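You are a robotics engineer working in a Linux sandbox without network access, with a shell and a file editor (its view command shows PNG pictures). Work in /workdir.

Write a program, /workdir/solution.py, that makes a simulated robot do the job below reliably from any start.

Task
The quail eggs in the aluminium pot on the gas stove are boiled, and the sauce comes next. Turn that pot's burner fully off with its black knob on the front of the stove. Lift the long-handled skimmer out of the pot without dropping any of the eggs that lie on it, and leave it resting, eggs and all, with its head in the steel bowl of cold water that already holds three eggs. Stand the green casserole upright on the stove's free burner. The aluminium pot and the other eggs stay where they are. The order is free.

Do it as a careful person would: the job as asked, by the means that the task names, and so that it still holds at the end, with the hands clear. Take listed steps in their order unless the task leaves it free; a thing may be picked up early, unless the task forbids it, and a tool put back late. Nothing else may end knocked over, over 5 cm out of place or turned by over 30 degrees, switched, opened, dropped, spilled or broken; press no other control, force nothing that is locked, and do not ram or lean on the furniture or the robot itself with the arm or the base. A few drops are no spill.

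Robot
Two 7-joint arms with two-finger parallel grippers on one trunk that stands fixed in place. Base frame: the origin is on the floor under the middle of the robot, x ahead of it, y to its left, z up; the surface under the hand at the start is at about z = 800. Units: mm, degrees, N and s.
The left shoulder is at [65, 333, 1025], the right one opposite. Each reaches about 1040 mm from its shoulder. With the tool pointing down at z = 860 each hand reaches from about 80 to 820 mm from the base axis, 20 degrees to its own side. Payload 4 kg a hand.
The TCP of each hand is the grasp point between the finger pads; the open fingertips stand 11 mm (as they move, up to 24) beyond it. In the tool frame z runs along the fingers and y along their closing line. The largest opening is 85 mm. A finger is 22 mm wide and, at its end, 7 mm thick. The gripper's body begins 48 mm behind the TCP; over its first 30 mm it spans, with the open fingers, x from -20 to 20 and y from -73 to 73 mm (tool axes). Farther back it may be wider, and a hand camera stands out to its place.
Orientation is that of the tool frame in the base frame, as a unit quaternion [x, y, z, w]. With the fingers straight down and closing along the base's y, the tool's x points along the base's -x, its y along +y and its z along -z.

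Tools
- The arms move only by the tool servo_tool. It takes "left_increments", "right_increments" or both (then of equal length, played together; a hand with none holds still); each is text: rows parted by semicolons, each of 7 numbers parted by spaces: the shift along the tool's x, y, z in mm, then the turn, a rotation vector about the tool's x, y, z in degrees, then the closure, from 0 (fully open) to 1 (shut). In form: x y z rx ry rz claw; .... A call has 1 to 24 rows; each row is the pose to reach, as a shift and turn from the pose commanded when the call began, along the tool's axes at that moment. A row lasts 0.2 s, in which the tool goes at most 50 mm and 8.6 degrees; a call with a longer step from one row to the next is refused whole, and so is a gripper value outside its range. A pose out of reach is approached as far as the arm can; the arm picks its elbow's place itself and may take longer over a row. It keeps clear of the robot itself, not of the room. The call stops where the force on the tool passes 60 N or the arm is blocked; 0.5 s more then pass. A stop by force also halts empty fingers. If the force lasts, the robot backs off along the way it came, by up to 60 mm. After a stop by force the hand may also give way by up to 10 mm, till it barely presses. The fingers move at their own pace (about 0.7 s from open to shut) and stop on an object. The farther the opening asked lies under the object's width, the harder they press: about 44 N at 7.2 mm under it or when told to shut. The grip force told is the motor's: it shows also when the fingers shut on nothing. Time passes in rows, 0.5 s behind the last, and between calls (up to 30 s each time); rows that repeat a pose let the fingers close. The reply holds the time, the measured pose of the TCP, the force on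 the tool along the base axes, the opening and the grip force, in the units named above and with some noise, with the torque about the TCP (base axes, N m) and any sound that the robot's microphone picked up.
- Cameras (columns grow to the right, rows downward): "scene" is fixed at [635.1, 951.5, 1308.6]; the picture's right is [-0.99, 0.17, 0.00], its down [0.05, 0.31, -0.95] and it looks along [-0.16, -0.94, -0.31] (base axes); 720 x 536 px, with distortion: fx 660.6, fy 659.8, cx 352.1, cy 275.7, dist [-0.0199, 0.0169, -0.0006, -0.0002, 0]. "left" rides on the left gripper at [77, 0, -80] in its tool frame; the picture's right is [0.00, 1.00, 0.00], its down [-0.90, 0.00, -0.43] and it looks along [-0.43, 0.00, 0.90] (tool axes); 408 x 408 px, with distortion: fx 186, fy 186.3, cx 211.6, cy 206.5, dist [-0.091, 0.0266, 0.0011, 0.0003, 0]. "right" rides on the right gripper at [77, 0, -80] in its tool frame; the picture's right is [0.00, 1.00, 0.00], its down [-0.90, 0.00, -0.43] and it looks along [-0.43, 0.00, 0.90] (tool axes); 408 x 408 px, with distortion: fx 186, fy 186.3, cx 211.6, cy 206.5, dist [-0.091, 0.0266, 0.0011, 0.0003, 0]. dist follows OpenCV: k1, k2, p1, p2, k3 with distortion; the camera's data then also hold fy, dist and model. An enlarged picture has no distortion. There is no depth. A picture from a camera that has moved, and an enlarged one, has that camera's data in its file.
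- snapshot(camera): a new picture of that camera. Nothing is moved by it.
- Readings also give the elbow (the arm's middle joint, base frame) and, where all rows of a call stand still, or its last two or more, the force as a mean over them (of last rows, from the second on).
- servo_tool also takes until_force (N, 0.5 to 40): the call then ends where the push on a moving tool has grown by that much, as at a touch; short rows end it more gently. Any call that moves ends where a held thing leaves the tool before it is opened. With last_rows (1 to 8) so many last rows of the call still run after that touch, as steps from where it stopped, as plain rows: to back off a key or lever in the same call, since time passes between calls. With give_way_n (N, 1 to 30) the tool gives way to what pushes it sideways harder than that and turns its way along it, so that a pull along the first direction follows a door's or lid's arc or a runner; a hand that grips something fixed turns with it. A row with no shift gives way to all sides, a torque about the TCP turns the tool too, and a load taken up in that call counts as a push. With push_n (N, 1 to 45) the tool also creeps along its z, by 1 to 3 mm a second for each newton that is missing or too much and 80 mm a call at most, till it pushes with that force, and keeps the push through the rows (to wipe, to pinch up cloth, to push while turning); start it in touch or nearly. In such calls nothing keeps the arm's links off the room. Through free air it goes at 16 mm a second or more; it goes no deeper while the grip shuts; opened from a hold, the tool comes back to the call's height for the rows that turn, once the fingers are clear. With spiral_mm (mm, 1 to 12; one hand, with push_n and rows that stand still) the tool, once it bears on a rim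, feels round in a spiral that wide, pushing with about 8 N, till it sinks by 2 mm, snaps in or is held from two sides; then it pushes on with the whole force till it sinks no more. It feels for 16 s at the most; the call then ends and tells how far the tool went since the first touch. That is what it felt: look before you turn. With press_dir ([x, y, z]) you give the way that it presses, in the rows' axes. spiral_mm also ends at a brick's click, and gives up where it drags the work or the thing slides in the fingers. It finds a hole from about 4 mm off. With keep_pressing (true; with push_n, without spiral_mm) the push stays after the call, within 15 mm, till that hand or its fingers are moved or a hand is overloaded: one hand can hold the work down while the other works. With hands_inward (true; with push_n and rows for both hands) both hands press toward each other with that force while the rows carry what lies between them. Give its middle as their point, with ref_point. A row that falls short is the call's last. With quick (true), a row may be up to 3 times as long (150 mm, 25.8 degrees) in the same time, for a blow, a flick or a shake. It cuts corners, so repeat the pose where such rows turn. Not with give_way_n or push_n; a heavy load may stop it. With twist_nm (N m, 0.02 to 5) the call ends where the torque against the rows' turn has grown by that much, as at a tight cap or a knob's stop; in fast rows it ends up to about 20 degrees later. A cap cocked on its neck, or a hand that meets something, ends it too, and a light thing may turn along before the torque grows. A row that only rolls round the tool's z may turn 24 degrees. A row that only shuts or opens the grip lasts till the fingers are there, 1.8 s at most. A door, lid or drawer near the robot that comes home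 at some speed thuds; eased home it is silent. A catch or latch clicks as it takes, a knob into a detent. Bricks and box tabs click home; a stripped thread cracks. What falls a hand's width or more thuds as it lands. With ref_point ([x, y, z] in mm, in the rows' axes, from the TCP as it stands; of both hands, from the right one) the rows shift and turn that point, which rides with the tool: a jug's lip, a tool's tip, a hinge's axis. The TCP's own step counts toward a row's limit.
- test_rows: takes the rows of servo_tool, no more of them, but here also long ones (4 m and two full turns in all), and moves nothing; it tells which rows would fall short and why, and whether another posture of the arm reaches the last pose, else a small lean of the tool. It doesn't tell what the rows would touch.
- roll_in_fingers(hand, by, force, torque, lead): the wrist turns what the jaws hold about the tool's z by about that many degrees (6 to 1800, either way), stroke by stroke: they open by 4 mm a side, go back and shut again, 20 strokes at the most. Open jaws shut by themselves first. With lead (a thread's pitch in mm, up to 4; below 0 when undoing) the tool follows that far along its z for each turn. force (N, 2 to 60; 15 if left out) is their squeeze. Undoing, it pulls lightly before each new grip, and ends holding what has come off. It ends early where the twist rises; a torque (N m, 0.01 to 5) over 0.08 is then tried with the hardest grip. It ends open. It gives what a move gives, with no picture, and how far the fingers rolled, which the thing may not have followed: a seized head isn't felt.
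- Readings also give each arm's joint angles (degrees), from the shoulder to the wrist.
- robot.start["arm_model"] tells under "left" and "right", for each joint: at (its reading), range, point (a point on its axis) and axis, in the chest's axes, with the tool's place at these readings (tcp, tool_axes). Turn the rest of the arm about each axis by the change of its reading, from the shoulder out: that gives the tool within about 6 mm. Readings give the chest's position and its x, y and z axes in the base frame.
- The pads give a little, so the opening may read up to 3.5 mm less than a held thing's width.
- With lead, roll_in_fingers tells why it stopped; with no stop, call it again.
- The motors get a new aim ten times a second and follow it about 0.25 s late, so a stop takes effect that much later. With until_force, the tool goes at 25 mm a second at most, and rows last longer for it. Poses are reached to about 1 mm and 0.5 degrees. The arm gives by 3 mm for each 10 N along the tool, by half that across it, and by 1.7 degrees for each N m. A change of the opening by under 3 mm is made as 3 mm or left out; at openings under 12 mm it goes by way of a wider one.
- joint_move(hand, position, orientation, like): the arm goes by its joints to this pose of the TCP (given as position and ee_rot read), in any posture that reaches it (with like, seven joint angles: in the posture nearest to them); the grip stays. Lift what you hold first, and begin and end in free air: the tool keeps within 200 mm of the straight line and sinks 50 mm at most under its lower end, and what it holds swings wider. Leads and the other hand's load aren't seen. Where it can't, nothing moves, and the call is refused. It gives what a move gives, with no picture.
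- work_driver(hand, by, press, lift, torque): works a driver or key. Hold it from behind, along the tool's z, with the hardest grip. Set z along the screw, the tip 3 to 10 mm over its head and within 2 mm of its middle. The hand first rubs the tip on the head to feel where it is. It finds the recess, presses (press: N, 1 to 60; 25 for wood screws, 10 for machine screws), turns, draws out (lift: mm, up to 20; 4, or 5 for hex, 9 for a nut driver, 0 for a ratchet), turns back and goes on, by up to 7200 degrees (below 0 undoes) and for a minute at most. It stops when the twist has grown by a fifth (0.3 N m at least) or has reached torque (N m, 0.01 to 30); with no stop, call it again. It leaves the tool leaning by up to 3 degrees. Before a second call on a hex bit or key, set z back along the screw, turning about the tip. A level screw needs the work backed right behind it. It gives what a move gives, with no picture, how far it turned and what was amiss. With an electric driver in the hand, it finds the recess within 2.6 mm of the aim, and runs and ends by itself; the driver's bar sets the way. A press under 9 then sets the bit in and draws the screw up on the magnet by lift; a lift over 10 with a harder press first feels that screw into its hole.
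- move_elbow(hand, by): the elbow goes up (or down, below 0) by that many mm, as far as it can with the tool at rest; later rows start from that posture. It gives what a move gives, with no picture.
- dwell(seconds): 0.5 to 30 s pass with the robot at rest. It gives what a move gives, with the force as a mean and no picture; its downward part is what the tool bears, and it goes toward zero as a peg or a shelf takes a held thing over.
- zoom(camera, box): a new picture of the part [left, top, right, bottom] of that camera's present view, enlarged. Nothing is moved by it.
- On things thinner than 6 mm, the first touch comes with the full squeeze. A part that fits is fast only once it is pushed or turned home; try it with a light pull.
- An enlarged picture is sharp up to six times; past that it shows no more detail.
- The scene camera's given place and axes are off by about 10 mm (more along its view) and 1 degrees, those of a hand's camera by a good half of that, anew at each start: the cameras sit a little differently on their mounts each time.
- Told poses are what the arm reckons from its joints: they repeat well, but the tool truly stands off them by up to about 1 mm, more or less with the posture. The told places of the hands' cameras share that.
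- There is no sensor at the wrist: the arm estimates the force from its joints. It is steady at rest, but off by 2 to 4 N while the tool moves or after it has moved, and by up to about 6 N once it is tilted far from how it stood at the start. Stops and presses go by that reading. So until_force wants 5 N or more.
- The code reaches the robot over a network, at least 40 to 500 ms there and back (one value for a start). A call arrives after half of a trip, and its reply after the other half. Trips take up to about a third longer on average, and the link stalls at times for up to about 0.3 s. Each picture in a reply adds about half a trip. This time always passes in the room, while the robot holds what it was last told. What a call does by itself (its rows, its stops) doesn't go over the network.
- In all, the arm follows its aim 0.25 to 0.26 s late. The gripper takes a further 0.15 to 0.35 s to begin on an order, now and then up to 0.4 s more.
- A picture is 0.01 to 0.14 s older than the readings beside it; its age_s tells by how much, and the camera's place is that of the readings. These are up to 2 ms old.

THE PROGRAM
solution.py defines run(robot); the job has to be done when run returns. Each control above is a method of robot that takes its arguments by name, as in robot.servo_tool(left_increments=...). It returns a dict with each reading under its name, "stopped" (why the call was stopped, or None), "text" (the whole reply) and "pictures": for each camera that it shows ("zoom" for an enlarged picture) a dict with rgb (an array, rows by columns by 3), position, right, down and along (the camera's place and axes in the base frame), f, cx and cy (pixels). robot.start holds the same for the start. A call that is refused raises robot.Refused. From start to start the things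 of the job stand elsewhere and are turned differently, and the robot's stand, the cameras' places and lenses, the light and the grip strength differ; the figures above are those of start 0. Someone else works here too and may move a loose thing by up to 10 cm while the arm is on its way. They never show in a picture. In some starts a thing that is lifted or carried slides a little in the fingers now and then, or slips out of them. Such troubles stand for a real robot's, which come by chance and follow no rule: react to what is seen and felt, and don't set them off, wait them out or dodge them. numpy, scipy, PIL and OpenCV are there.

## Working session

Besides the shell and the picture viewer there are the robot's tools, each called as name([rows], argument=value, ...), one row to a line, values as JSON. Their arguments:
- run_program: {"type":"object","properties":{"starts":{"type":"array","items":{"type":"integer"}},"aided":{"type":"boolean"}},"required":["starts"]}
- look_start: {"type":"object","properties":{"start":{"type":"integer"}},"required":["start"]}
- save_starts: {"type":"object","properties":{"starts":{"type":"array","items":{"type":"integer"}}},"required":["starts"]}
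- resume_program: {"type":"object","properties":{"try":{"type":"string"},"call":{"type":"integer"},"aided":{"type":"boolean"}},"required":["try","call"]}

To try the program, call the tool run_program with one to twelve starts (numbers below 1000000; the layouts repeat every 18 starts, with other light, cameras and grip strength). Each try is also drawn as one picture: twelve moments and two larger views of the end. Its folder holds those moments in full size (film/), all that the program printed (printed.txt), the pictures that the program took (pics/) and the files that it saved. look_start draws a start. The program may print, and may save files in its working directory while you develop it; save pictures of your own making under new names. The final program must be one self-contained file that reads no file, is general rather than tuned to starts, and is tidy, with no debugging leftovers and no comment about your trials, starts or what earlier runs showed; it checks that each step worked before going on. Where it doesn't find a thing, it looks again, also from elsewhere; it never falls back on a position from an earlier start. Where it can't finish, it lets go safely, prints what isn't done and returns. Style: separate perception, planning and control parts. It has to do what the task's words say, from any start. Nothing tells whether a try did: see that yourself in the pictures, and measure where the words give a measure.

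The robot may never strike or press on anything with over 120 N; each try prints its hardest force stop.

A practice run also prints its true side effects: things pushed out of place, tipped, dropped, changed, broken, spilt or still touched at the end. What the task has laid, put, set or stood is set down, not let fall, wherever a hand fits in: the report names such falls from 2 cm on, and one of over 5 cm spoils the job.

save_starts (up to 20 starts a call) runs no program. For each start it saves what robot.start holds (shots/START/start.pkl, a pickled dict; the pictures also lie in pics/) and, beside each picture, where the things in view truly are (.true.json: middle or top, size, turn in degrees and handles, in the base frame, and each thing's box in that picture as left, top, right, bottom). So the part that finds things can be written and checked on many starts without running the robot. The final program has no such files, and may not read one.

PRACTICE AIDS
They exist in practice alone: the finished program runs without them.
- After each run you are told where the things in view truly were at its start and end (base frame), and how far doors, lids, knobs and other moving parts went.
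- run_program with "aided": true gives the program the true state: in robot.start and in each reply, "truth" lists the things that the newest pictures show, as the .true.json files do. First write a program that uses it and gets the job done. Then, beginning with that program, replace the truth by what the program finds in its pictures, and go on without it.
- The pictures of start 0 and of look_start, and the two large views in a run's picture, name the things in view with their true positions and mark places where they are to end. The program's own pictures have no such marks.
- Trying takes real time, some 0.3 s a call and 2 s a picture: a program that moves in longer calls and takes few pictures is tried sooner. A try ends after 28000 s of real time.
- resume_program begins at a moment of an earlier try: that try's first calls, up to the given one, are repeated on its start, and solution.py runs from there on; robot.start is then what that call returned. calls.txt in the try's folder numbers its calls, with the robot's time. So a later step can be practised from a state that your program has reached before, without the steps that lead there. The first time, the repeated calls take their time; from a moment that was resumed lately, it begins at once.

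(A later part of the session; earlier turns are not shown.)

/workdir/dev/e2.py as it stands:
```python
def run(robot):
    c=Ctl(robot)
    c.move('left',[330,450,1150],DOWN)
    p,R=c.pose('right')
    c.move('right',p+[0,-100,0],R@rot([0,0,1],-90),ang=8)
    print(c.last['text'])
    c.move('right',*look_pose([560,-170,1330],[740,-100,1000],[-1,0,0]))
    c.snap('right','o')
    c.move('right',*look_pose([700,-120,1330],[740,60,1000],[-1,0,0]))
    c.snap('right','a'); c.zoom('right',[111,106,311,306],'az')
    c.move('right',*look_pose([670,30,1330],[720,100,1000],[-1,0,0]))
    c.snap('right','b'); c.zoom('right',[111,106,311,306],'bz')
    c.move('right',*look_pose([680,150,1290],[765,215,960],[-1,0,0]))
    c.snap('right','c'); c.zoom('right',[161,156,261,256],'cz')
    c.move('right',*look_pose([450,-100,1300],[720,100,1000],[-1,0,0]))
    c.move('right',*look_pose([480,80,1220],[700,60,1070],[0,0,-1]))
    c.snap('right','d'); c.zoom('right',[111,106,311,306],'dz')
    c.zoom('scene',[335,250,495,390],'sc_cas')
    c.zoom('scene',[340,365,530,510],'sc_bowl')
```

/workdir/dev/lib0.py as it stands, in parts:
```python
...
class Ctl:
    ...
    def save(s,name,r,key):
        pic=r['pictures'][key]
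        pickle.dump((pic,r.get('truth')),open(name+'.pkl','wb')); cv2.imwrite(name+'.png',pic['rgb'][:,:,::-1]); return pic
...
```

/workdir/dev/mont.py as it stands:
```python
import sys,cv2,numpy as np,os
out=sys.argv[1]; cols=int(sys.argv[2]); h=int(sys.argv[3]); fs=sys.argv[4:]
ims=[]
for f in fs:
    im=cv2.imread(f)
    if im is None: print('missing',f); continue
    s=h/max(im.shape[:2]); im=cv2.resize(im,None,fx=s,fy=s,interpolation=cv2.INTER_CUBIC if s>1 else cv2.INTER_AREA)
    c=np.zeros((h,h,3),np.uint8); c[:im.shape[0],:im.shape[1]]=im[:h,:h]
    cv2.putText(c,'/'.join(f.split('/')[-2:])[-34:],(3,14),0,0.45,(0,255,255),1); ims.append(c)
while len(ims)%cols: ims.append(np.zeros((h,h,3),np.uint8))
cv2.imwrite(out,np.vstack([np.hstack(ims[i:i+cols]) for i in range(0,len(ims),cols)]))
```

run_program(starts=[0], aided=true)

```text
start 0: the program ran to its end; ended at 13 s after 19 calls; force stops 0; side effects: none; picture: runs/003_start0/film.png
truly, at the start (base frame, mm): left burner knob middle [539.0, 200.0, 851.0], turned to 100.0 degrees (shut 0.0, open 160.0); skimmer middle [735.0, 113.0, 1042.0], turned -121.0 degrees; steel bowl middle [412.0, 269.0, 843.0], turned -97.0 degrees; green casserole middle [352.0, -67.0, 865.0], turned -110.0 degrees; right burner top [765.0, -168.0, 928.0], turned -90.0 degrees; right burner knob middle [539.0, -168.0, 851.0], turned to 0.0 degrees (shut 0.0, open 160.0); lid middle [510.0, -400.0, 931.0], turned -100.0 degrees; single cream carton middle [510.0, -400.0, 866.0], turned -100.0 degrees
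truly, at the end (base frame, mm): left burner knob middle [539.0, 200.0, 851.0], turned to 100.0 degrees (shut 0.0, open 160.0); skimmer middle [735.0, 113.0, 1042.0], turned -121.0 degrees; steel bowl middle [412.0, 269.0, 843.0], turned -97.0 degrees; green casserole middle [352.0, -67.0, 865.0], turned -110.0 degrees; right burner top [765.0, -168.0, 928.0], turned -90.0 degrees; lid middle [510.0, -400.0, 931.0], turned -100.0 degrees; right burner knob middle [539.0, -168.0, 851.0], turned to 0.0 degrees (shut 0.0, open 160.0); single cream carton middle [510.0, -400.0, 866.0], turned -100.0 degrees
truly, parts that move: left burner knob turns from 0 (shut) to 160 (open) degrees: 100 at the start, 100 to 100 on the way, 100 at the end; right burner knob turns from 0 (shut) to 160 (open) degrees: 0 at the start, 0 to 0 on the way, 0 at the end
left at [ 330.   450.1 1149.4] err 0.6 0.4 F [-0.9, -1.6, -0.1] M [0.17, -0.18, -0.12] w 85.3 0.1 J [72.2, -22.7, 66.4, 91.4, 20.7, 97.7, 175.7]
right at [ 362.4 -185.9 1140.4] err 9.6 8.4 F [-1.2, 0.7, 1.4] M [0.12, -0.23, 0.16] w 85.3 0.0 J [-22.1, 49.9, -122.5, 85.2, 46.8, 117.3, 175.3]
t: 6.1
left_position: [329.9, 449.9, 1149.8]
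left_ee_rot: [0.002, 1.0, 0.001, 0.0]
left_force: [-2.0, -0.7, -1.2]
left_moment: [0.08, -0.32, -0.17]
left_gripper_width: 85.3
left_grasp_force: 0.0
left_joint angles: [71.8, -22.6, 66.0, 91.4, 20.8, 97.6, 175.5]
left_elbow: [20.2, 481.3, 1416.1]
right_position: [362.4, -185.9, 1140.4]
right_ee_rot: [-0.654, 0.756, 0.002, 0.002]
right_force: [-1.2, 0.7, 1.4]
right_moment: [0.12, -0.23, 0.16]
right_gripper_width: 85.3
right_grasp_force: 0.0
right_joint angles: [-22.1, 49.9, -122.5, 85.2, 46.8, 117.3, 175.3]
right_elbow: [348.9, -464.0, 1300.0]
right hand out of reach, approached as far as the arm can: row 12 (row 12: joint 6, 7 at its end (1 is at the shoulder); short by 10.0 mm and 8.0 degrees)
right joints allow a turn about the tool's z of: [360.0, 0.0]
chest position: [-0.1, 0.0, 1024.8]
chest axes: [[1.0, 0.0, 0.0], [0.0, 1.0, -0.0001], [0.0, 0.0001, 1.0]]
right at [ 362.5 -185.9 1140.4] err 234.7 103.4 F [-0.9, 1.2, 0.6] M [-0.13, -0.19, 0.07] w 85.3 0.1 J [-22.1, 49.8, -122.7, 85.5, 47.0, 117.2, 175.6]
right at [ 363.6 -184.9 1140.5] err 346.9 96.7 F [-1.6, 0.9, 0.4] M [-0.1, -0.28, 0.09] w 85.3 0.1 J [-21.9, 49.8, -122.5, 85.2, 47.2, 117.3, 175.7]
right at [ 363.7 -183.2 1139.8] err 380.8 98.7 F [-1.8, 1.7, -0.3] M [-0.1, -0.32, 0.07] w 85.3 0.1 J [-21.6, 49.8, -122.4, 85.4, 47.4, 117.2, 175.8]
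right at [ 364.3 -181.7 1139.4] err 470.2 99.9 F [-1.7, 1.0, 0.1] M [-0.26, -0.36, 0.19] w 85.3 0.0 J [-20.9, 50.3, -122.8, 85.3, 47.9, 117.6, 175.2]
right at [ 364.6 -179.7 1138.9] err 197.5 96.7 F [-1.4, 1.1, 0.5] M [-0.08, -0.45, 0.1] w 85.3 0.0 J [-20.6, 50.0, -122.9, 85.9, 48.6, 117.4, 175.6]
right at [ 365.  -177.5 1138.3] err 310.6 115.0 F [-0.9, 0.8, -0.1] M [-0.11, -0.22, 0.11] w 85.3 0.1 J [-20.4, 49.8, -122.7, 86.3, 48.9, 117.0, 175.4]
```

```bash
cd /workdir; sed -i 's/R@rot(\[0,0,1\],-90)/R@rot([0,0,1],90)/' dev/e2.py; cat dev/lib0.py dev/e2.py > solution.py
```

```text
(no output)
```

run_program(starts=[0], aided=true)

```text
start 0: the program ran to its end; ended at 23 s after 19 calls; force stops 0; side effects: none; picture: runs/004_start0/film.png
truly, at the start (base frame, mm): left burner knob middle [539.0, 200.0, 851.0], turned to 100.0 degrees (shut 0.0, open 160.0); skimmer middle [735.0, 113.0, 1042.0], turned -121.0 degrees; steel bowl middle [412.0, 269.0, 843.0], turned -97.0 degrees; green casserole middle [352.0, -67.0, 865.0], turned -110.0 degrees; right burner top [765.0, -168.0, 928.0], turned -90.0 degrees; right burner knob middle [539.0, -168.0, 851.0], turned to 0.0 degrees (shut 0.0, open 160.0); lid middle [510.0, -400.0, 931.0], turned -100.0 degrees; single cream carton middle [510.0, -400.0, 866.0], turned -100.0 degrees
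truly, at the end (base frame, mm): left burner knob middle [539.0, 200.0, 851.0], turned to 100.0 degrees (shut 0.0, open 160.0); skimmer middle [735.0, 113.0, 1042.0], turned -121.0 degrees; steel bowl middle [412.0, 269.0, 843.0], turned -97.0 degrees; green casserole middle [352.0, -67.0, 865.0], turned -110.0 degrees; right burner top [765.0, -168.0, 928.0], turned -90.0 degrees; aluminium pot middle [765.0, 200.0, 984.0], turned -90.0 degrees; quail egg middle [758.0, 222.0, 981.0], turned 59.0 degrees; quail egg middle [772.0, 196.0, 975.0], turned 122.0 degrees; quail egg middle [795.0, 177.0, 979.0], turned -162.0 degrees; quail egg middle [777.0, 247.0, 985.0], turned 59.0 degrees; quail egg middle [787.0, 220.0, 975.0], turned -60.0 degrees; quail egg middle [821.0, 192.0, 979.0], turned 115.0 degrees; pan support middle [765.0, 187.0, 910.0], turned -90.0 degrees; gas stove middle [736.0, 10.0, 855.0], turned -90.0 degrees; quail egg middle [810.0, 240.0, 980.0], turned 39.0 degrees; quail egg middle [828.0, 217.0, 980.0], turned -42.0 degrees
truly, parts that move: left burner knob turns from 0 (shut) to 160 (open) degrees: 100 at the start, 100 to 100 on the way, 100 at the end; right burner knob turns from 0 (shut) to 160 (open) degrees: 0 at the start, 0 to 0 on the way, 0 at the end
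left at [ 329.8  450.6 1149.7] err 0.7 0.3 F [-0.8, -1.2, -0.1] M [0.12, -0.16, -0.12] w 85.3 0.0 J [72.1, -22.7, 66.3, 91.4, 20.8, 97.7, 175.6]
right at [ 363.5 -195.5 1141.7] err 0.6 0.1 F [-0.8, -0.2, 1.3] M [0.11, -0.11, 0.06] w 85.3 0.0 J [30.8, 2.0, 7.8, 86.9, -0.5, 90.9, 67.0]
t: 5.4
left_position: [329.8, 450.1, 1149.9]
left_ee_rot: [0.002, 1.0, 0.001, 0.0]
left_force: [-0.7, -1.2, -0.1]
left_moment: [0.12, -0.16, -0.12]
left_gripper_width: 85.3
left_grasp_force: 0.1
left_joint angles: [71.9, -22.6, 66.0, 91.4, 20.8, 97.7, 175.5]
left_elbow: [20.0, 481.9, 1414.9]
right_position: [363.5, -195.5, 1141.7]
right_ee_rot: [0.706, 0.708, 0.002, -0.001]
right_force: [-0.8, -0.2, 1.3]
right_moment: [0.11, -0.11, 0.06]
right_gripper_width: 85.3
right_grasp_force: 0.0
right_joint angles: [30.8, 2.0, 7.8, 86.9, -0.5, 90.9, 67.0]
right_elbow: [76.2, -327.1, 1445.1]
right joints allow a turn about the tool's z of: [240.0, -100.0]
chest position: [-0.1, 0.0, 1024.8]
chest axes: [[1.0, 0.0, 0.0], [0.0, 1.0, 0.0], [0.0, 0.0, 1.0]]
right at [ 579.  -147.1 1222.7] err 0.4 0.3 F [-0.1, 1.0, -0.9] M [-0.03, -0.44, -0.06] w 85.3 0.1 J [23.8, -0.5, -4.2, 98.2, 29.5, 33.1, -51.5]
right at [ 676.1  -68.5 1234.9] err 0.6 0.5 F [-0.3, 1.4, -0.7] M [-0.12, -0.34, 0.09] w 85.3 0.1 J [9.1, 23.4, -13.1, 57.3, -8.3, 59.9, -26.2]
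right at [ 650.6   53.3 1222.9] err 0.7 0.4 F [0.1, -0.1, -1.2] M [0.06, -0.31, 0.05] w 85.3 0.1 J [36.9, 34.3, -3.5, 36.8, 15.1, 75.9, -42.1]
right at [ 673.6  170.3 1181.4] err 2.0 0.3 F [0.0, 0.9, -0.3] M [-0.22, -0.13, -0.03] w 85.3 0.0 J [47.7, 51.0, 1.7, 15.6, 20.8, 78.5, -48.8]
right at [ 484.2  -40.6 1211.2] err 1.8 0.2 F [0.0, 1.5, -1.2] M [0.14, -0.29, 0.02] w 85.3 0.2 J [69.8, -5.3, 14.2, 116.1, 80.7, 37.2, -131.7]
right at [ 547.7   74.4 1132. ] err 0.7 0.4 F [0.5, 0.9, -0.6] M [0.27, -0.31, 0.04] w 85.3 0.0 J [77.3, 33.1, 15.6, 97.5, 90.6, 63.4, -129.8]
```

```bash
cd /workdir; python3 dev/mont.py dev/m.jpg 3 560 runs/004_start0/{o,az,b,bz,cz,d,dz,sc_cas,sc_bowl}.png
```

```text
(no output)
```

View /workdir/dev/m.jpg

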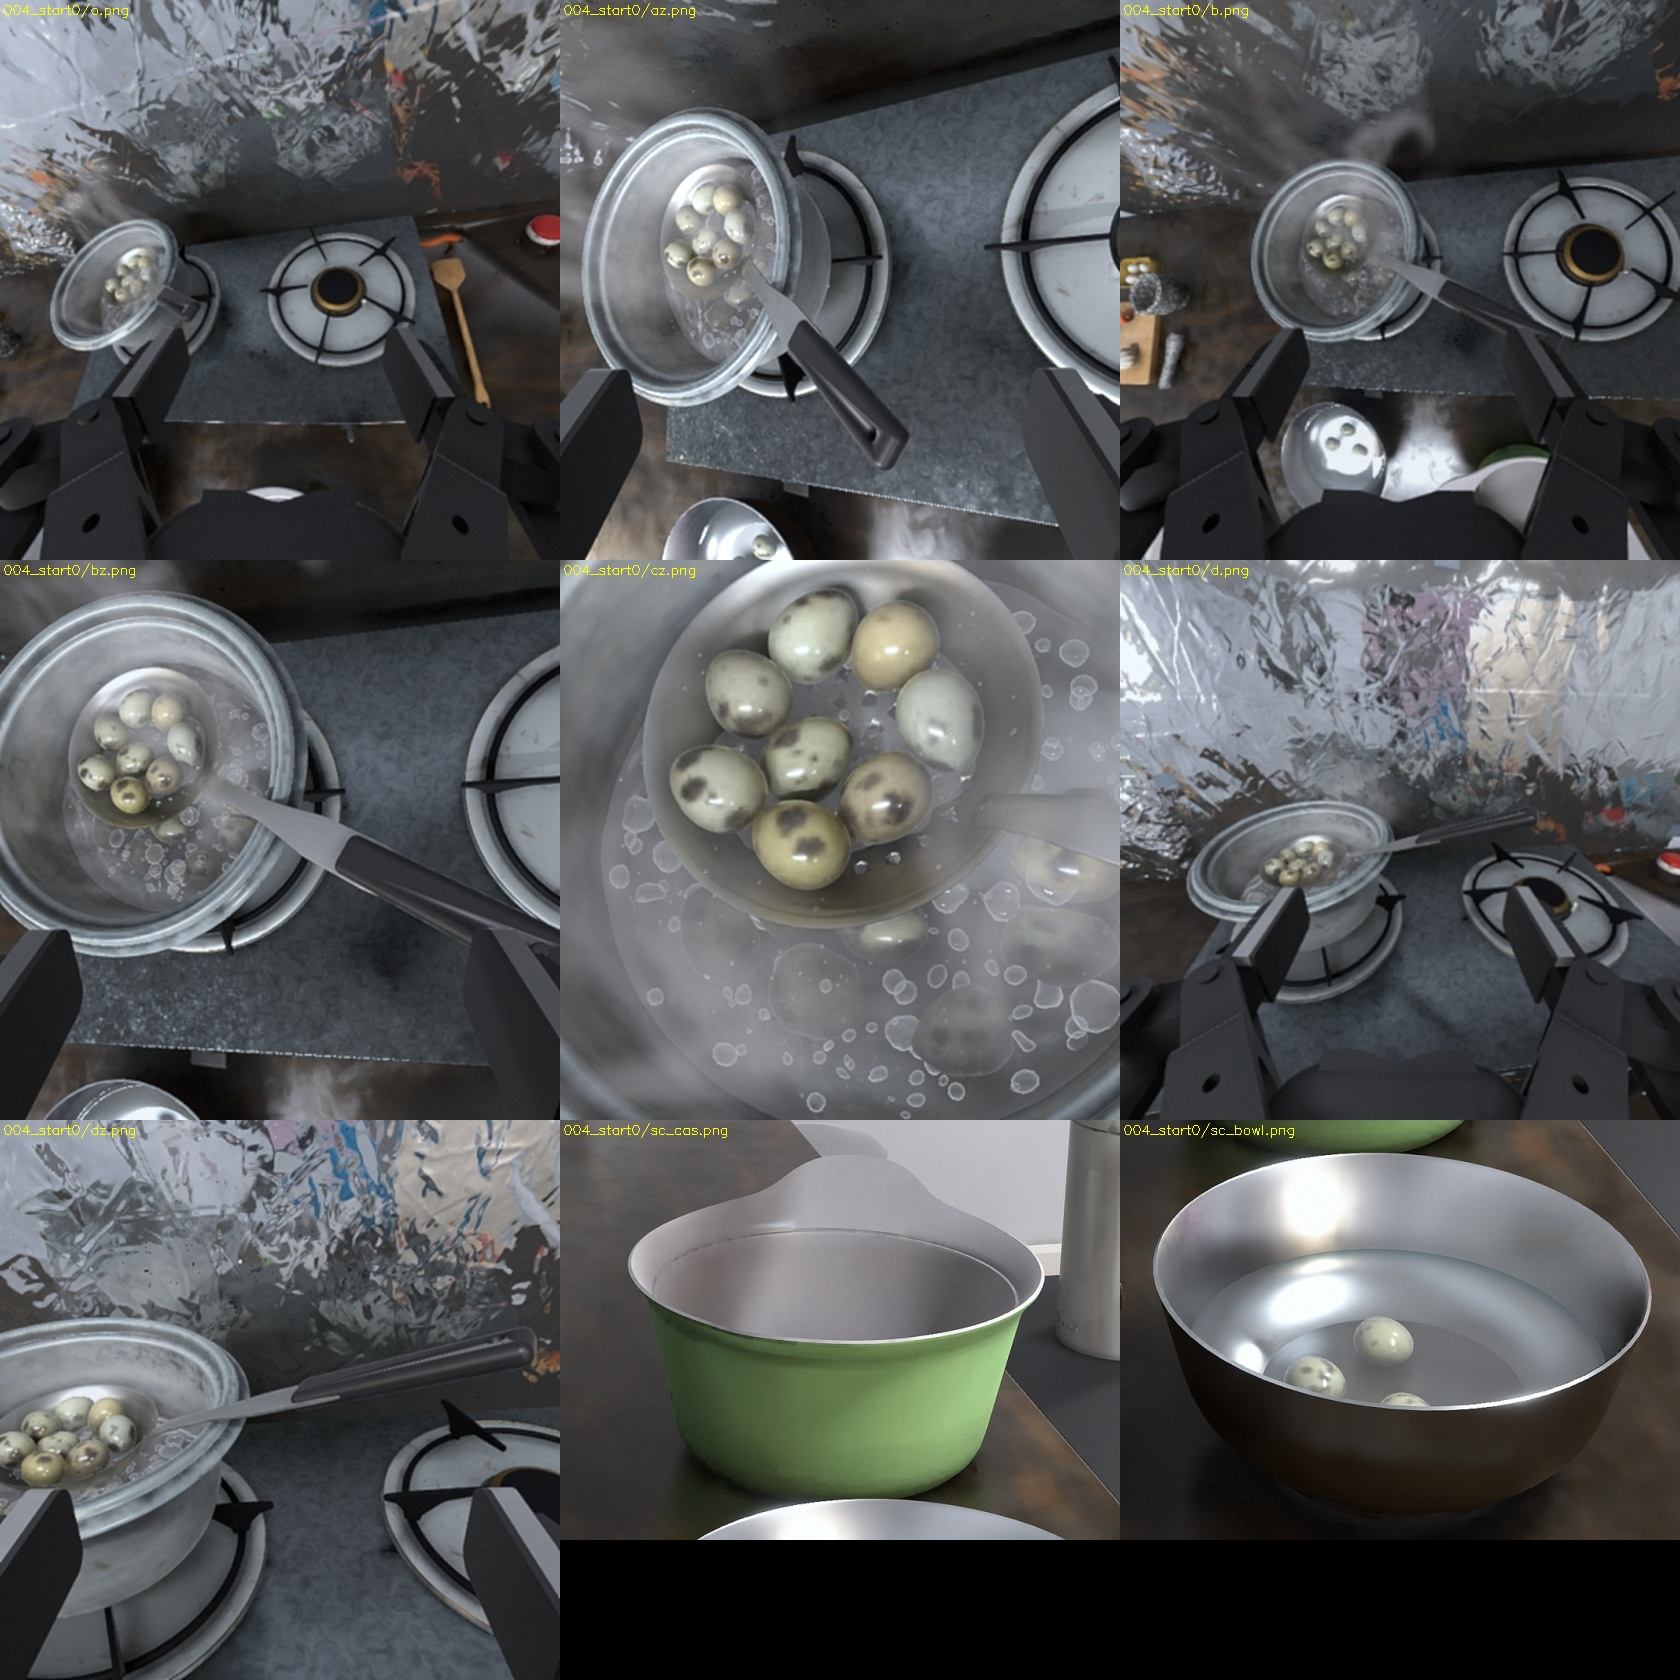

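```bash
cd /workdir; cat > dev/vis.py <<'E'
import json,pickle,glob,os
import numpy as np, cv2
from scipy.spatial.transform import Rotation as Rot
from scipy.optimize import least_squares
np.set_printoptions(precision=1,suppress=True,linewidth=160)
def unit(v):
    v=np.asarray(v,float); return v/np.linalg.norm(v,axis=-1,keepdims=True)
class View:
    def __init__(s,pic,corr=None):
        s.rgb=np.asarray(pic['rgb']); s.pic=pic
        s.p0=np.array(pic['position'],float); s.R0=Rot.from_matrix(np.column_stack([pic['right'],pic['down'],pic['along']])).as_matrix()
        s.f=np.array([pic['f'],pic.get('fy',pic['f'])]); s.c=np.array([pic['cx'],pic['cy']]); s.dist=np.array(pic.get('dist',np.zeros(5)),float)
        s.set(np.zeros(6) if corr is None else corr)
    def set(s,corr):
        s.p=s.p0+s.R0@corr[:3]; s.R=s.R0@Rot.from_rotvec(corr[3:],degrees=True).as_matrix()
    def project(s,P):
        Q=(np.asarray(P,float)-s.p)@s.R; z=np.maximum(Q[...,2],1e-3); x=Q[...,0]/z; y=Q[...,1]/z
        k1,k2,p1,p2,k3=s.dist; r2=x*x+y*y; k=1+r2*(k1+r2*(k2+r2*k3))
        return np.stack([x*k+2*p1*x*y+p2*(r2+2*x*x),y*k+p1*(r2+2*y*y)+2*p2*x*y],-1)*s.f+s.c
    def norm(s,uv):
        uv=np.asarray(uv,float); K=np.array([[s.f[0],0,s.c[0]],[0,s.f[1],s.c[1]],[0,0,1]])
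        n=cv2.undistortPointsIter(uv.reshape(-1,1,2),K,s.dist,None,None,(3,30,1e-8)).reshape(uv.shape)
        return unit(np.concatenate([n,np.ones(uv.shape[:-1]+(1,))],-1))
    def ray(s,uv): return s.norm(uv)@s.R.T
    def onz(s,uv,z):
        d=s.ray(uv); return s.p+d*((z-s.p[2])/d[...,2:])
    def rect(s,z,x0,x1,y0,y1,res=1.):
        X,Y=np.meshgrid(np.arange(x1,x0,-res),np.arange(y1,y0,-res),indexing='ij')
        uv=s.project(np.stack([X,Y,np.full_like(X,z)],-1)).astype(np.float32)
        return cv2.remap(s.rgb,uv[...,0],uv[...,1],cv2.INTER_CUBIC),uv
def load(f,corr=None):
    if f.endswith('.pkl'): return View(pickle.load(open(f,'rb'))[0],corr)
    d=json.load(open(f[:-4]+'.json')); d['rgb']=cv2.imread(f)[:,:,::-1].copy(); return View(d,corr)
def tri(vs,uvs):
    A=np.zeros((3,3)); b=np.zeros(3)
    for v,uv in zip(vs,uvs):
        d=v.ray(np.array(uv,float)); M=np.eye(3)-np.outer(d,d); A+=M; b+=M@v.p
    P=np.linalg.solve(A,b); return P,[float(np.round(np.linalg.norm(v.project(P)-uv),1)) for v,uv in zip(vs,uvs)]
def grid(v,box=None,scale=2,gamma=1.,step=20):
    im=v.rgb[:,:,::-1]; h,w=im.shape[:2]; l,t,r,b=box or (0,0,w,h)
    im=(255*(im/255.)**gamma).astype(np.uint8)
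    M=np.array([[scale,0,-l*scale],[0,scale,-t*scale]],float)
    o=cv2.warpAffine(im,M,(int((r-l)*scale),int((b-t)*scale)),flags=cv2.INTER_CUBIC)
    if step:
      for x in range(-(-l//step)*step,r,step):
        cv2.putText(o,str(x),(int((x-l)*scale)-10,12),0,0.35,(0,255,255),1)
        for y in range(-(-t//step)*step,b,step): cv2.circle(o,(int((x-l)*scale),int((y-t)*scale)),1,(0,255,255),-1)
      for y in range(-(-t//step)*step,b,step): cv2.putText(o,str(y),(0,int((y-t)*scale)+4),0,0.35,(0,255,255),1)
    return o
E
cat > dev/cal1.py <<'E'
import sys; sys.path.insert(0,'dev')
from vis import *
def feats(v,z,res=1.5):
    x0,x1,y0,y1=150,1000,-700,700
    im,uv=v.rect(z,x0,x1,y0,y1,res)
    g=cv2.cvtColor(im,cv2.COLOR_RGB2GRAY)
    g=np.log(g.astype(np.float32)+10); g=g-cv2.GaussianBlur(g,(0,0),12); g=np.clip(128+g*200,0,255).astype(np.uint8)
    h,w=v.rgb.shape[:2]
    m=(uv[...,0]>8)&(uv[...,0]<w-8)&(uv[...,1]>8)&(uv[...,1]<h-8)
    return g,m,uv
if __name__=='__main__':
    vs=[load(f) for f in sorted(glob.glob('runs/004_start0/pics/*_right.png'))]
    o=[]
    for i,v in enumerate(vs):
        g,m,uv=feats(v,888); o.append(g*m)
    cv2.imwrite('dev/m.jpg',np.vstack([np.hstack(o[i:i+2]) for i in (0,2,4)]))
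E
python3 dev/cal1.py
```

```text
(no output)
```

View /workdir/dev/m.jpg

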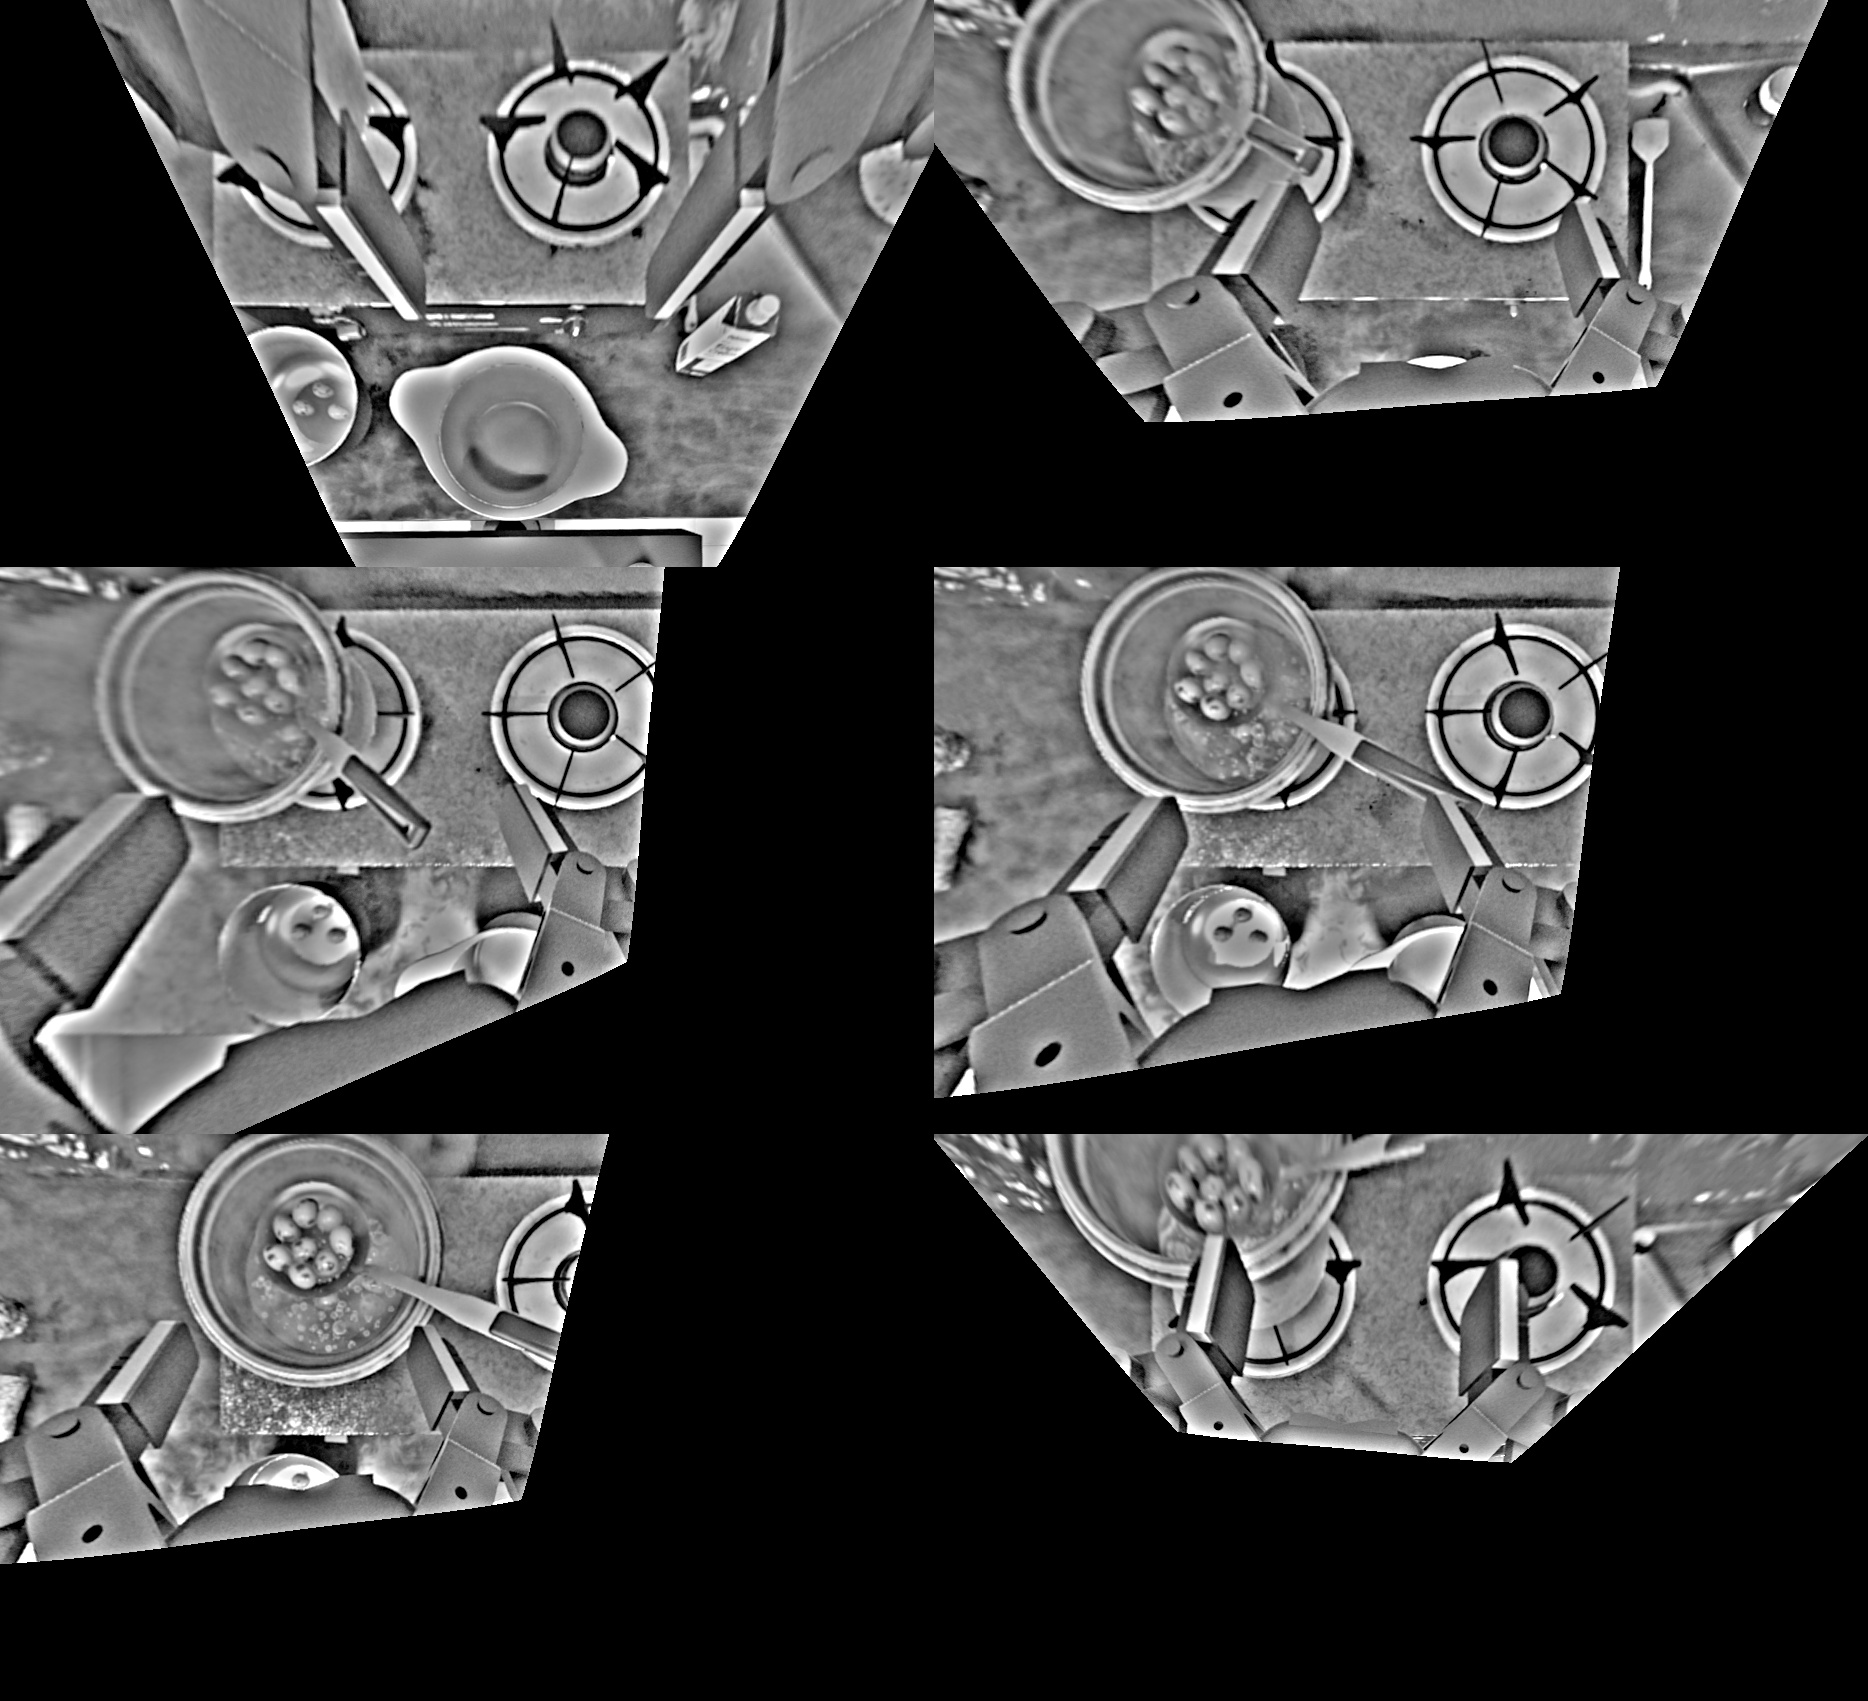

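```bash
cd /workdir; cat >> dev/vis.py <<'E'
from scipy.ndimage import map_coordinates, gaussian_filter1d
def circle(c,r,z,n=90,a0=0,a1=360):
    a=np.radians(np.linspace(a0,a1,n,endpoint=False))
    return np.stack([c[0]+r*np.cos(a),c[1]+r*np.sin(a),np.full(n,z,float)],-1),np.stack([-np.sin(a),np.cos(a),0*a],-1)
def gray(v):
    if not hasattr(v,'g'): v.g=cv2.GaussianBlur(v.rgb.astype(np.float32).mean(2),(0,0),0.6)
    return v.g
def free(v,uv):
    h,w=v.rgb.shape[:2]; ok=(uv[:,0]>4)&(uv[:,0]<w-4)&(uv[:,1]>4)&(uv[:,1]<h-4)
    if w==408:
        n=(uv-v.c)/v.f
        ok&=(n[:,1]<0.13)|((np.abs(n[:,0]+0.03)<0.33)&(n[:,1]<0.65))
    return ok
def search(v,P,T,side,kind,reach,w=3.):
    # side: 3d vector pointing to the 'plus' side
    uv=v.project(P); t=unit(v.project(P+T)-uv); n=np.stack([-t[:,1],t[:,0]],-1)
    d=((v.project(P+side)-uv)*n).sum(1); n*=np.sign(d)[:,None]
    s=np.arange(-reach-w*2,reach+w*2+.01,0.25)
    prof=0
    for k in(-1,0,1):
        q=uv[:,None]+s[None,:,None]*n[:,None]+k*t[:,None]
        prof=prof+map_coordinates(gray(v),[q[...,1],q[...,0]],order=1,mode='nearest')/3
    if kind=='ridge': r=gaussian_filter1d(prof,w*4,axis=1,order=2)*(w*4)**2
    else:
        r=gaussian_filter1d(prof,2.5,axis=1,order=1)*4
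        r=r if kind=='up' else -r if kind=='down' else np.abs(r)
    r=np.where(np.abs(s)<=reach,r,-1e9); i=r.argmax(1); a=np.arange(len(P))
    l,m,u=r[a,i-1],r[a,i],r[a,i+1]; ok=(l>-1e8)&(u>-1e8)&(m>2)&free(v,uv)
    off=s[i]+0.25*np.where(ok,(l-u)/(2*(l-2*m+u)-1e-9),0)
    return uv+off[:,None]*n,n,ok
def draw(im,uv,col,scale=2,org=(0,0),r=1):
    for p in (uv-np.array(org))*scale:
        if np.all(np.abs(p)<5000): cv2.circle(im,(int(round(p[0]*16)),int(round(p[1]*16))),r*16,col,-1,cv2.LINE_AA,4)
E
cat > dev/cal2.py <<'E'
import sys; sys.path.insert(0,'dev')
from vis import *
fs=sorted(glob.glob('runs/004_start0/pics/*_right.png'))+['runs/002_start0/burn_a.pkl','runs/002_start0/burn_z.pkl','runs/004_start0/bz.pkl']
vs=[load(f) for f in fs]
kinds=['ridge','down','up']
x=np.r_[np.zeros(6),765,-168, 106,896, 122,892, 31,914]
def model(x,k): return circle(x[6:8],x[8+2*k],x[9+2*k])
for reach in (14,10,6,4,3,2):
    obs=[]
    for i,v in enumerate(vs):
        v.set(x[:6])
        for k,kind in enumerate(kinds):
            P,T=model(x,k); pxmm=v.f[0]/np.linalg.norm(P.mean(0)-v.p)
            q,n,ok=search(v,P,T,np.cross(T,[0,0,1]),kind,max(1.5,min(reach,10 if k else 20)*pxmm),w=max(1,3*pxmm))
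            obs.append((i,k,q,n,ok,pxmm))
    def f(y):
        r=[]
        for i,k,q,n,ok,pm in obs:
            vs[i].set(y[:6]); r.append((((vs[i].project(model(y,k)[0])-q)*n).sum(1)/pm)[ok])
        return np.concatenate(r+[y[:3]/5,y[3:6]/.5])
    s=least_squares(f,x,loss='cauchy',f_scale=max(.7,reach/5)); x=s.x; print(np.round(x,2).tolist(),len(s.fun),np.median(abs(s.fun)))
o=[]
for i in (0,6,7,8):
    v=vs[i]; v.set(x[:6]); im=grid(v,step=0)
    for k in range(3): draw(im,v.project(model(x,k)[0]),(0,0,255))
    o.append(im)
cv2.imwrite('dev/m.jpg',np.vstack([np.hstack(o[:2]),np.hstack(o[2:])]))
np.save('dev/corr0_right.npy',x[:6])
E
python3 dev/cal2.py
```

```text
[2.8, 2.7, 9.07, -0.4, -0.3, 0.18, 767.97, -167.13, 112.71, 894.25, 110.23, 892.33, 35.36, 910.78] 1209 0.5872856463989202
[3.5, 3.44, 9.06, -0.35, -0.38, 0.2, 767.85, -167.05, 112.87, 894.54, 109.31, 894.05, 36.09, 911.28] 1615 0.4993414541860559
[3.5, 3.78, 8.83, -0.3, -0.38, 0.22, 767.64, -167.07, 112.87, 894.76, 109.34, 894.24, 35.76, 910.87] 1608 0.4147400926370206
[3.45, 3.91, 8.7, -0.28, -0.38, 0.23, 767.55, -167.09, 112.86, 894.87, 109.36, 894.36, 35.64, 910.7] 1567 0.3559996231569936
[3.41, 3.94, 8.66, -0.28, -0.37, 0.23, 767.54, -167.1, 112.86, 894.9, 109.37, 894.4, 35.63, 910.69] 1553 0.3459648513319571
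[3.39, 3.87, 8.66, -0.28, -0.37, 0.23, 767.58, -167.1, 112.87, 894.89, 109.39, 894.37, 35.65, 910.73] 1571 0.3477933776093597
```

View /workdir/dev/m.jpg

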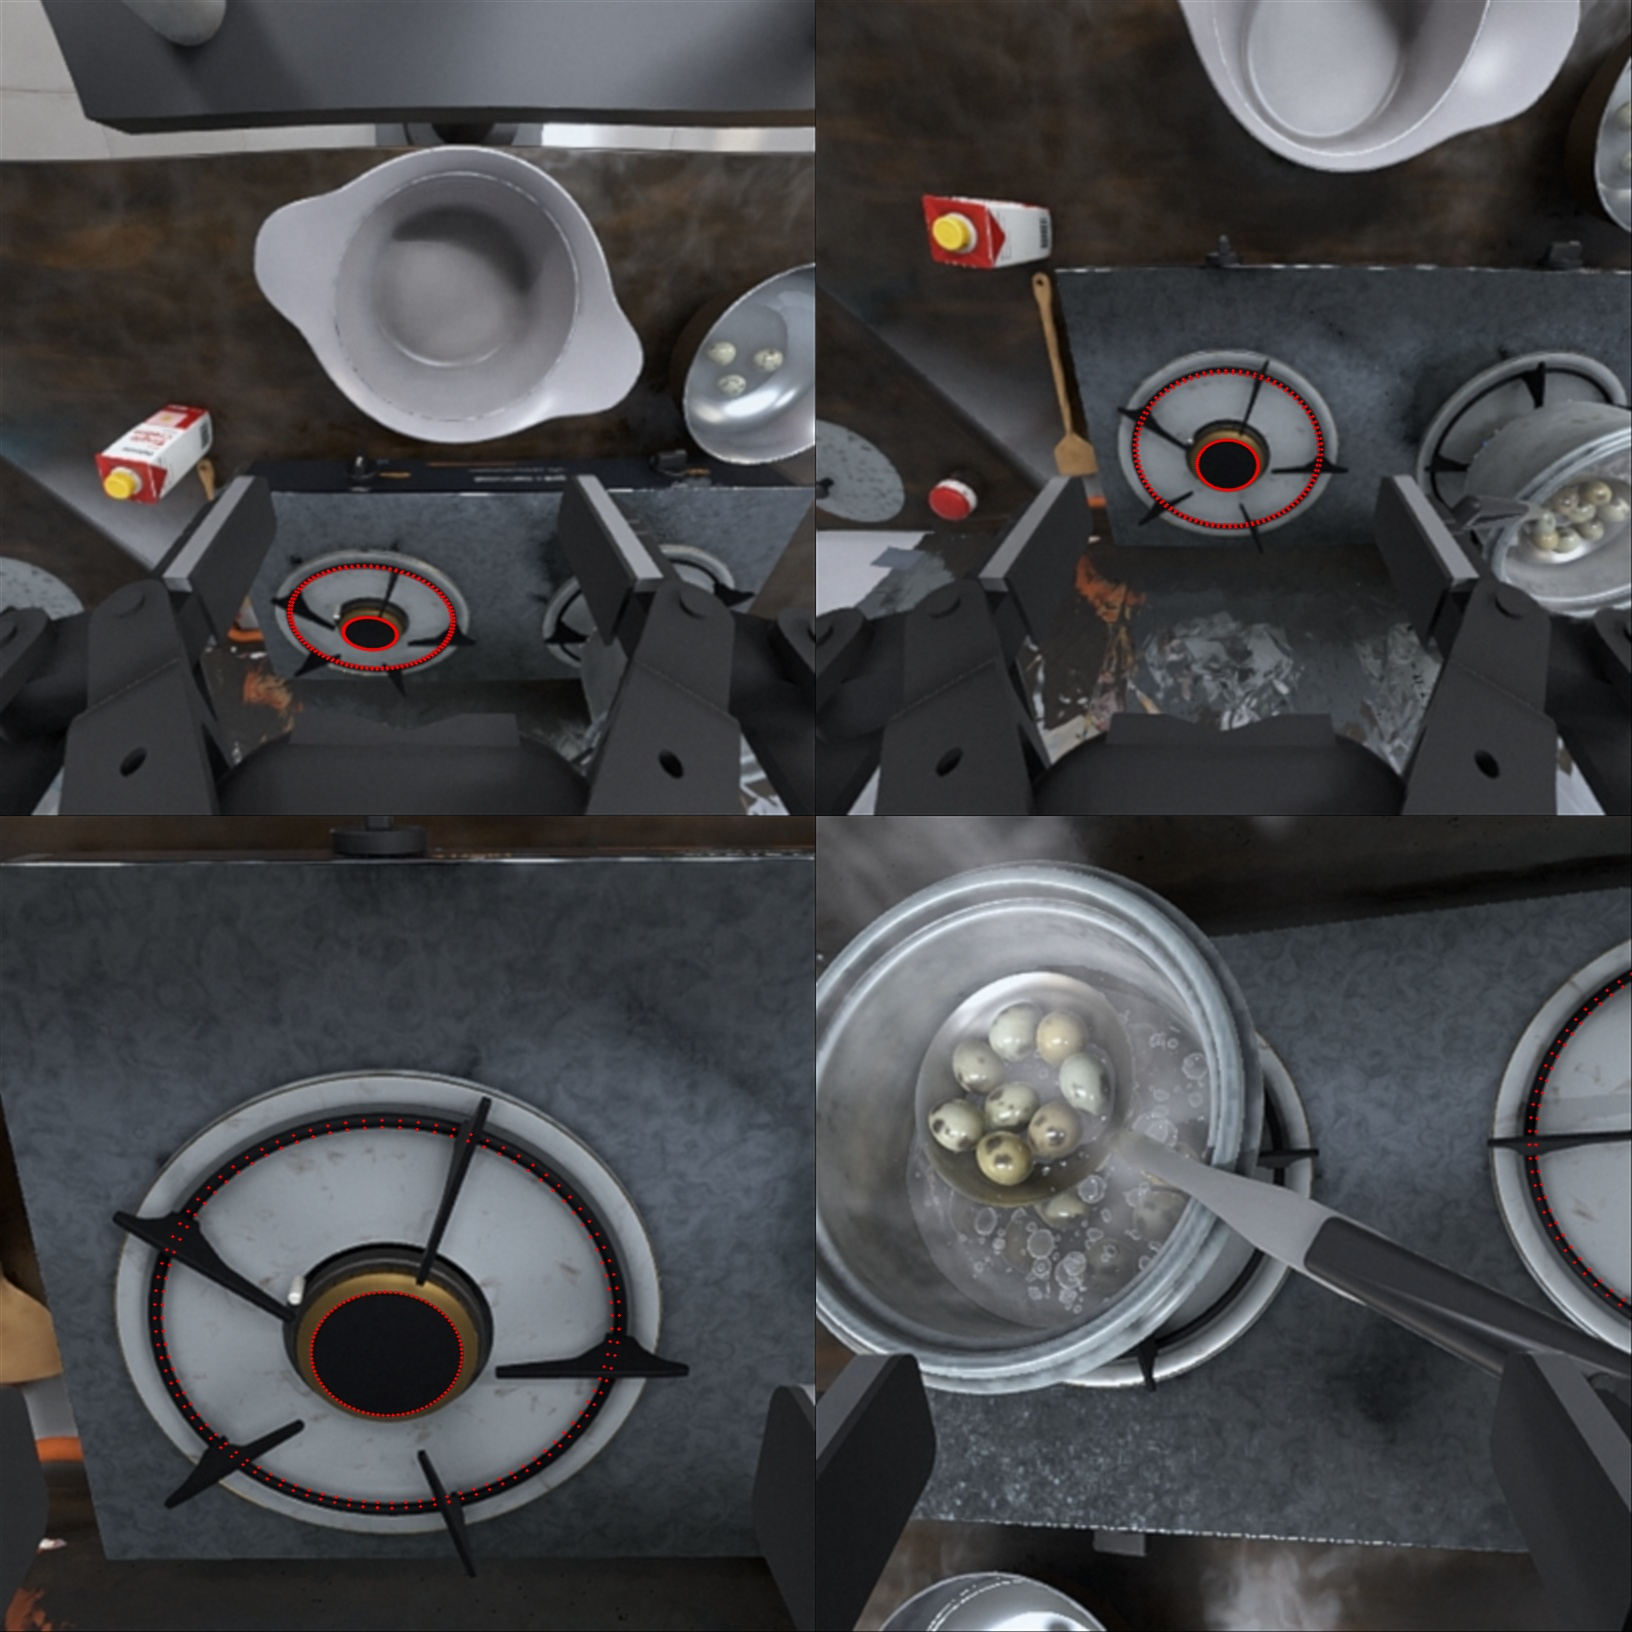

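```bash
cd /workdir; sed -i 's/return np.concatenate(r+\[y\[:3\]\/5,y\[3:6\]\/.5\])/return np.concatenate(r+[y[:3]\/5,y[3:6]\/.5]+[np.repeat((y[6:8]-[765,-168]),200),np.repeat(y[9]-896,200)])/; s/106,896, 122,892, 31,914/112.5,896, 130,892, 35.5,912/' dev/cal2.py; python3 dev/cal2.py | tail -1; python3 - <<'E'
import sys; sys.path.insert(0,'dev')
from vis import *
c=np.load('dev/corr0_right.npy')
o=[grid(load('runs/004_start0/az.pkl',c),(110,160,280,360),4,0.7,10),grid(load('runs/004_start0/dz.pkl',c),(200,100,408,300),4,0.7,10)]
o2=[grid(load('runs/004_start0/sc_sk.pkl' if 0 else 'runs/002_start0/sc_sk.pkl'),(280,70,658,500),2,0.8,20),grid(load('runs/004_start0/bz.pkl',c),(100,130,408,345),2.45,0.7,10)]
def hs(o):
    h=max(i.shape[0] for i in o); return np.hstack([np.pad(i,((0,h-i.shape[0]),(0,0),(0,0))) for i in o])
a,b=hs(o),hs(o2); w=max(a.shape[1],b.shape[1])
cv2.imwrite('dev/m.jpg',np.vstack([np.pad(i,((0,0),(0,w-i.shape[1]),(0,0))) for i in (a,b)]))
E
```

```text
[3.85, 4.69, 7.04, -0.16, -0.4, 0.53, 765.69, -167.79, 112.75, 896.08, 132.41, 894.34, 35.55, 912.2] 2124 0.4121417174316657
```

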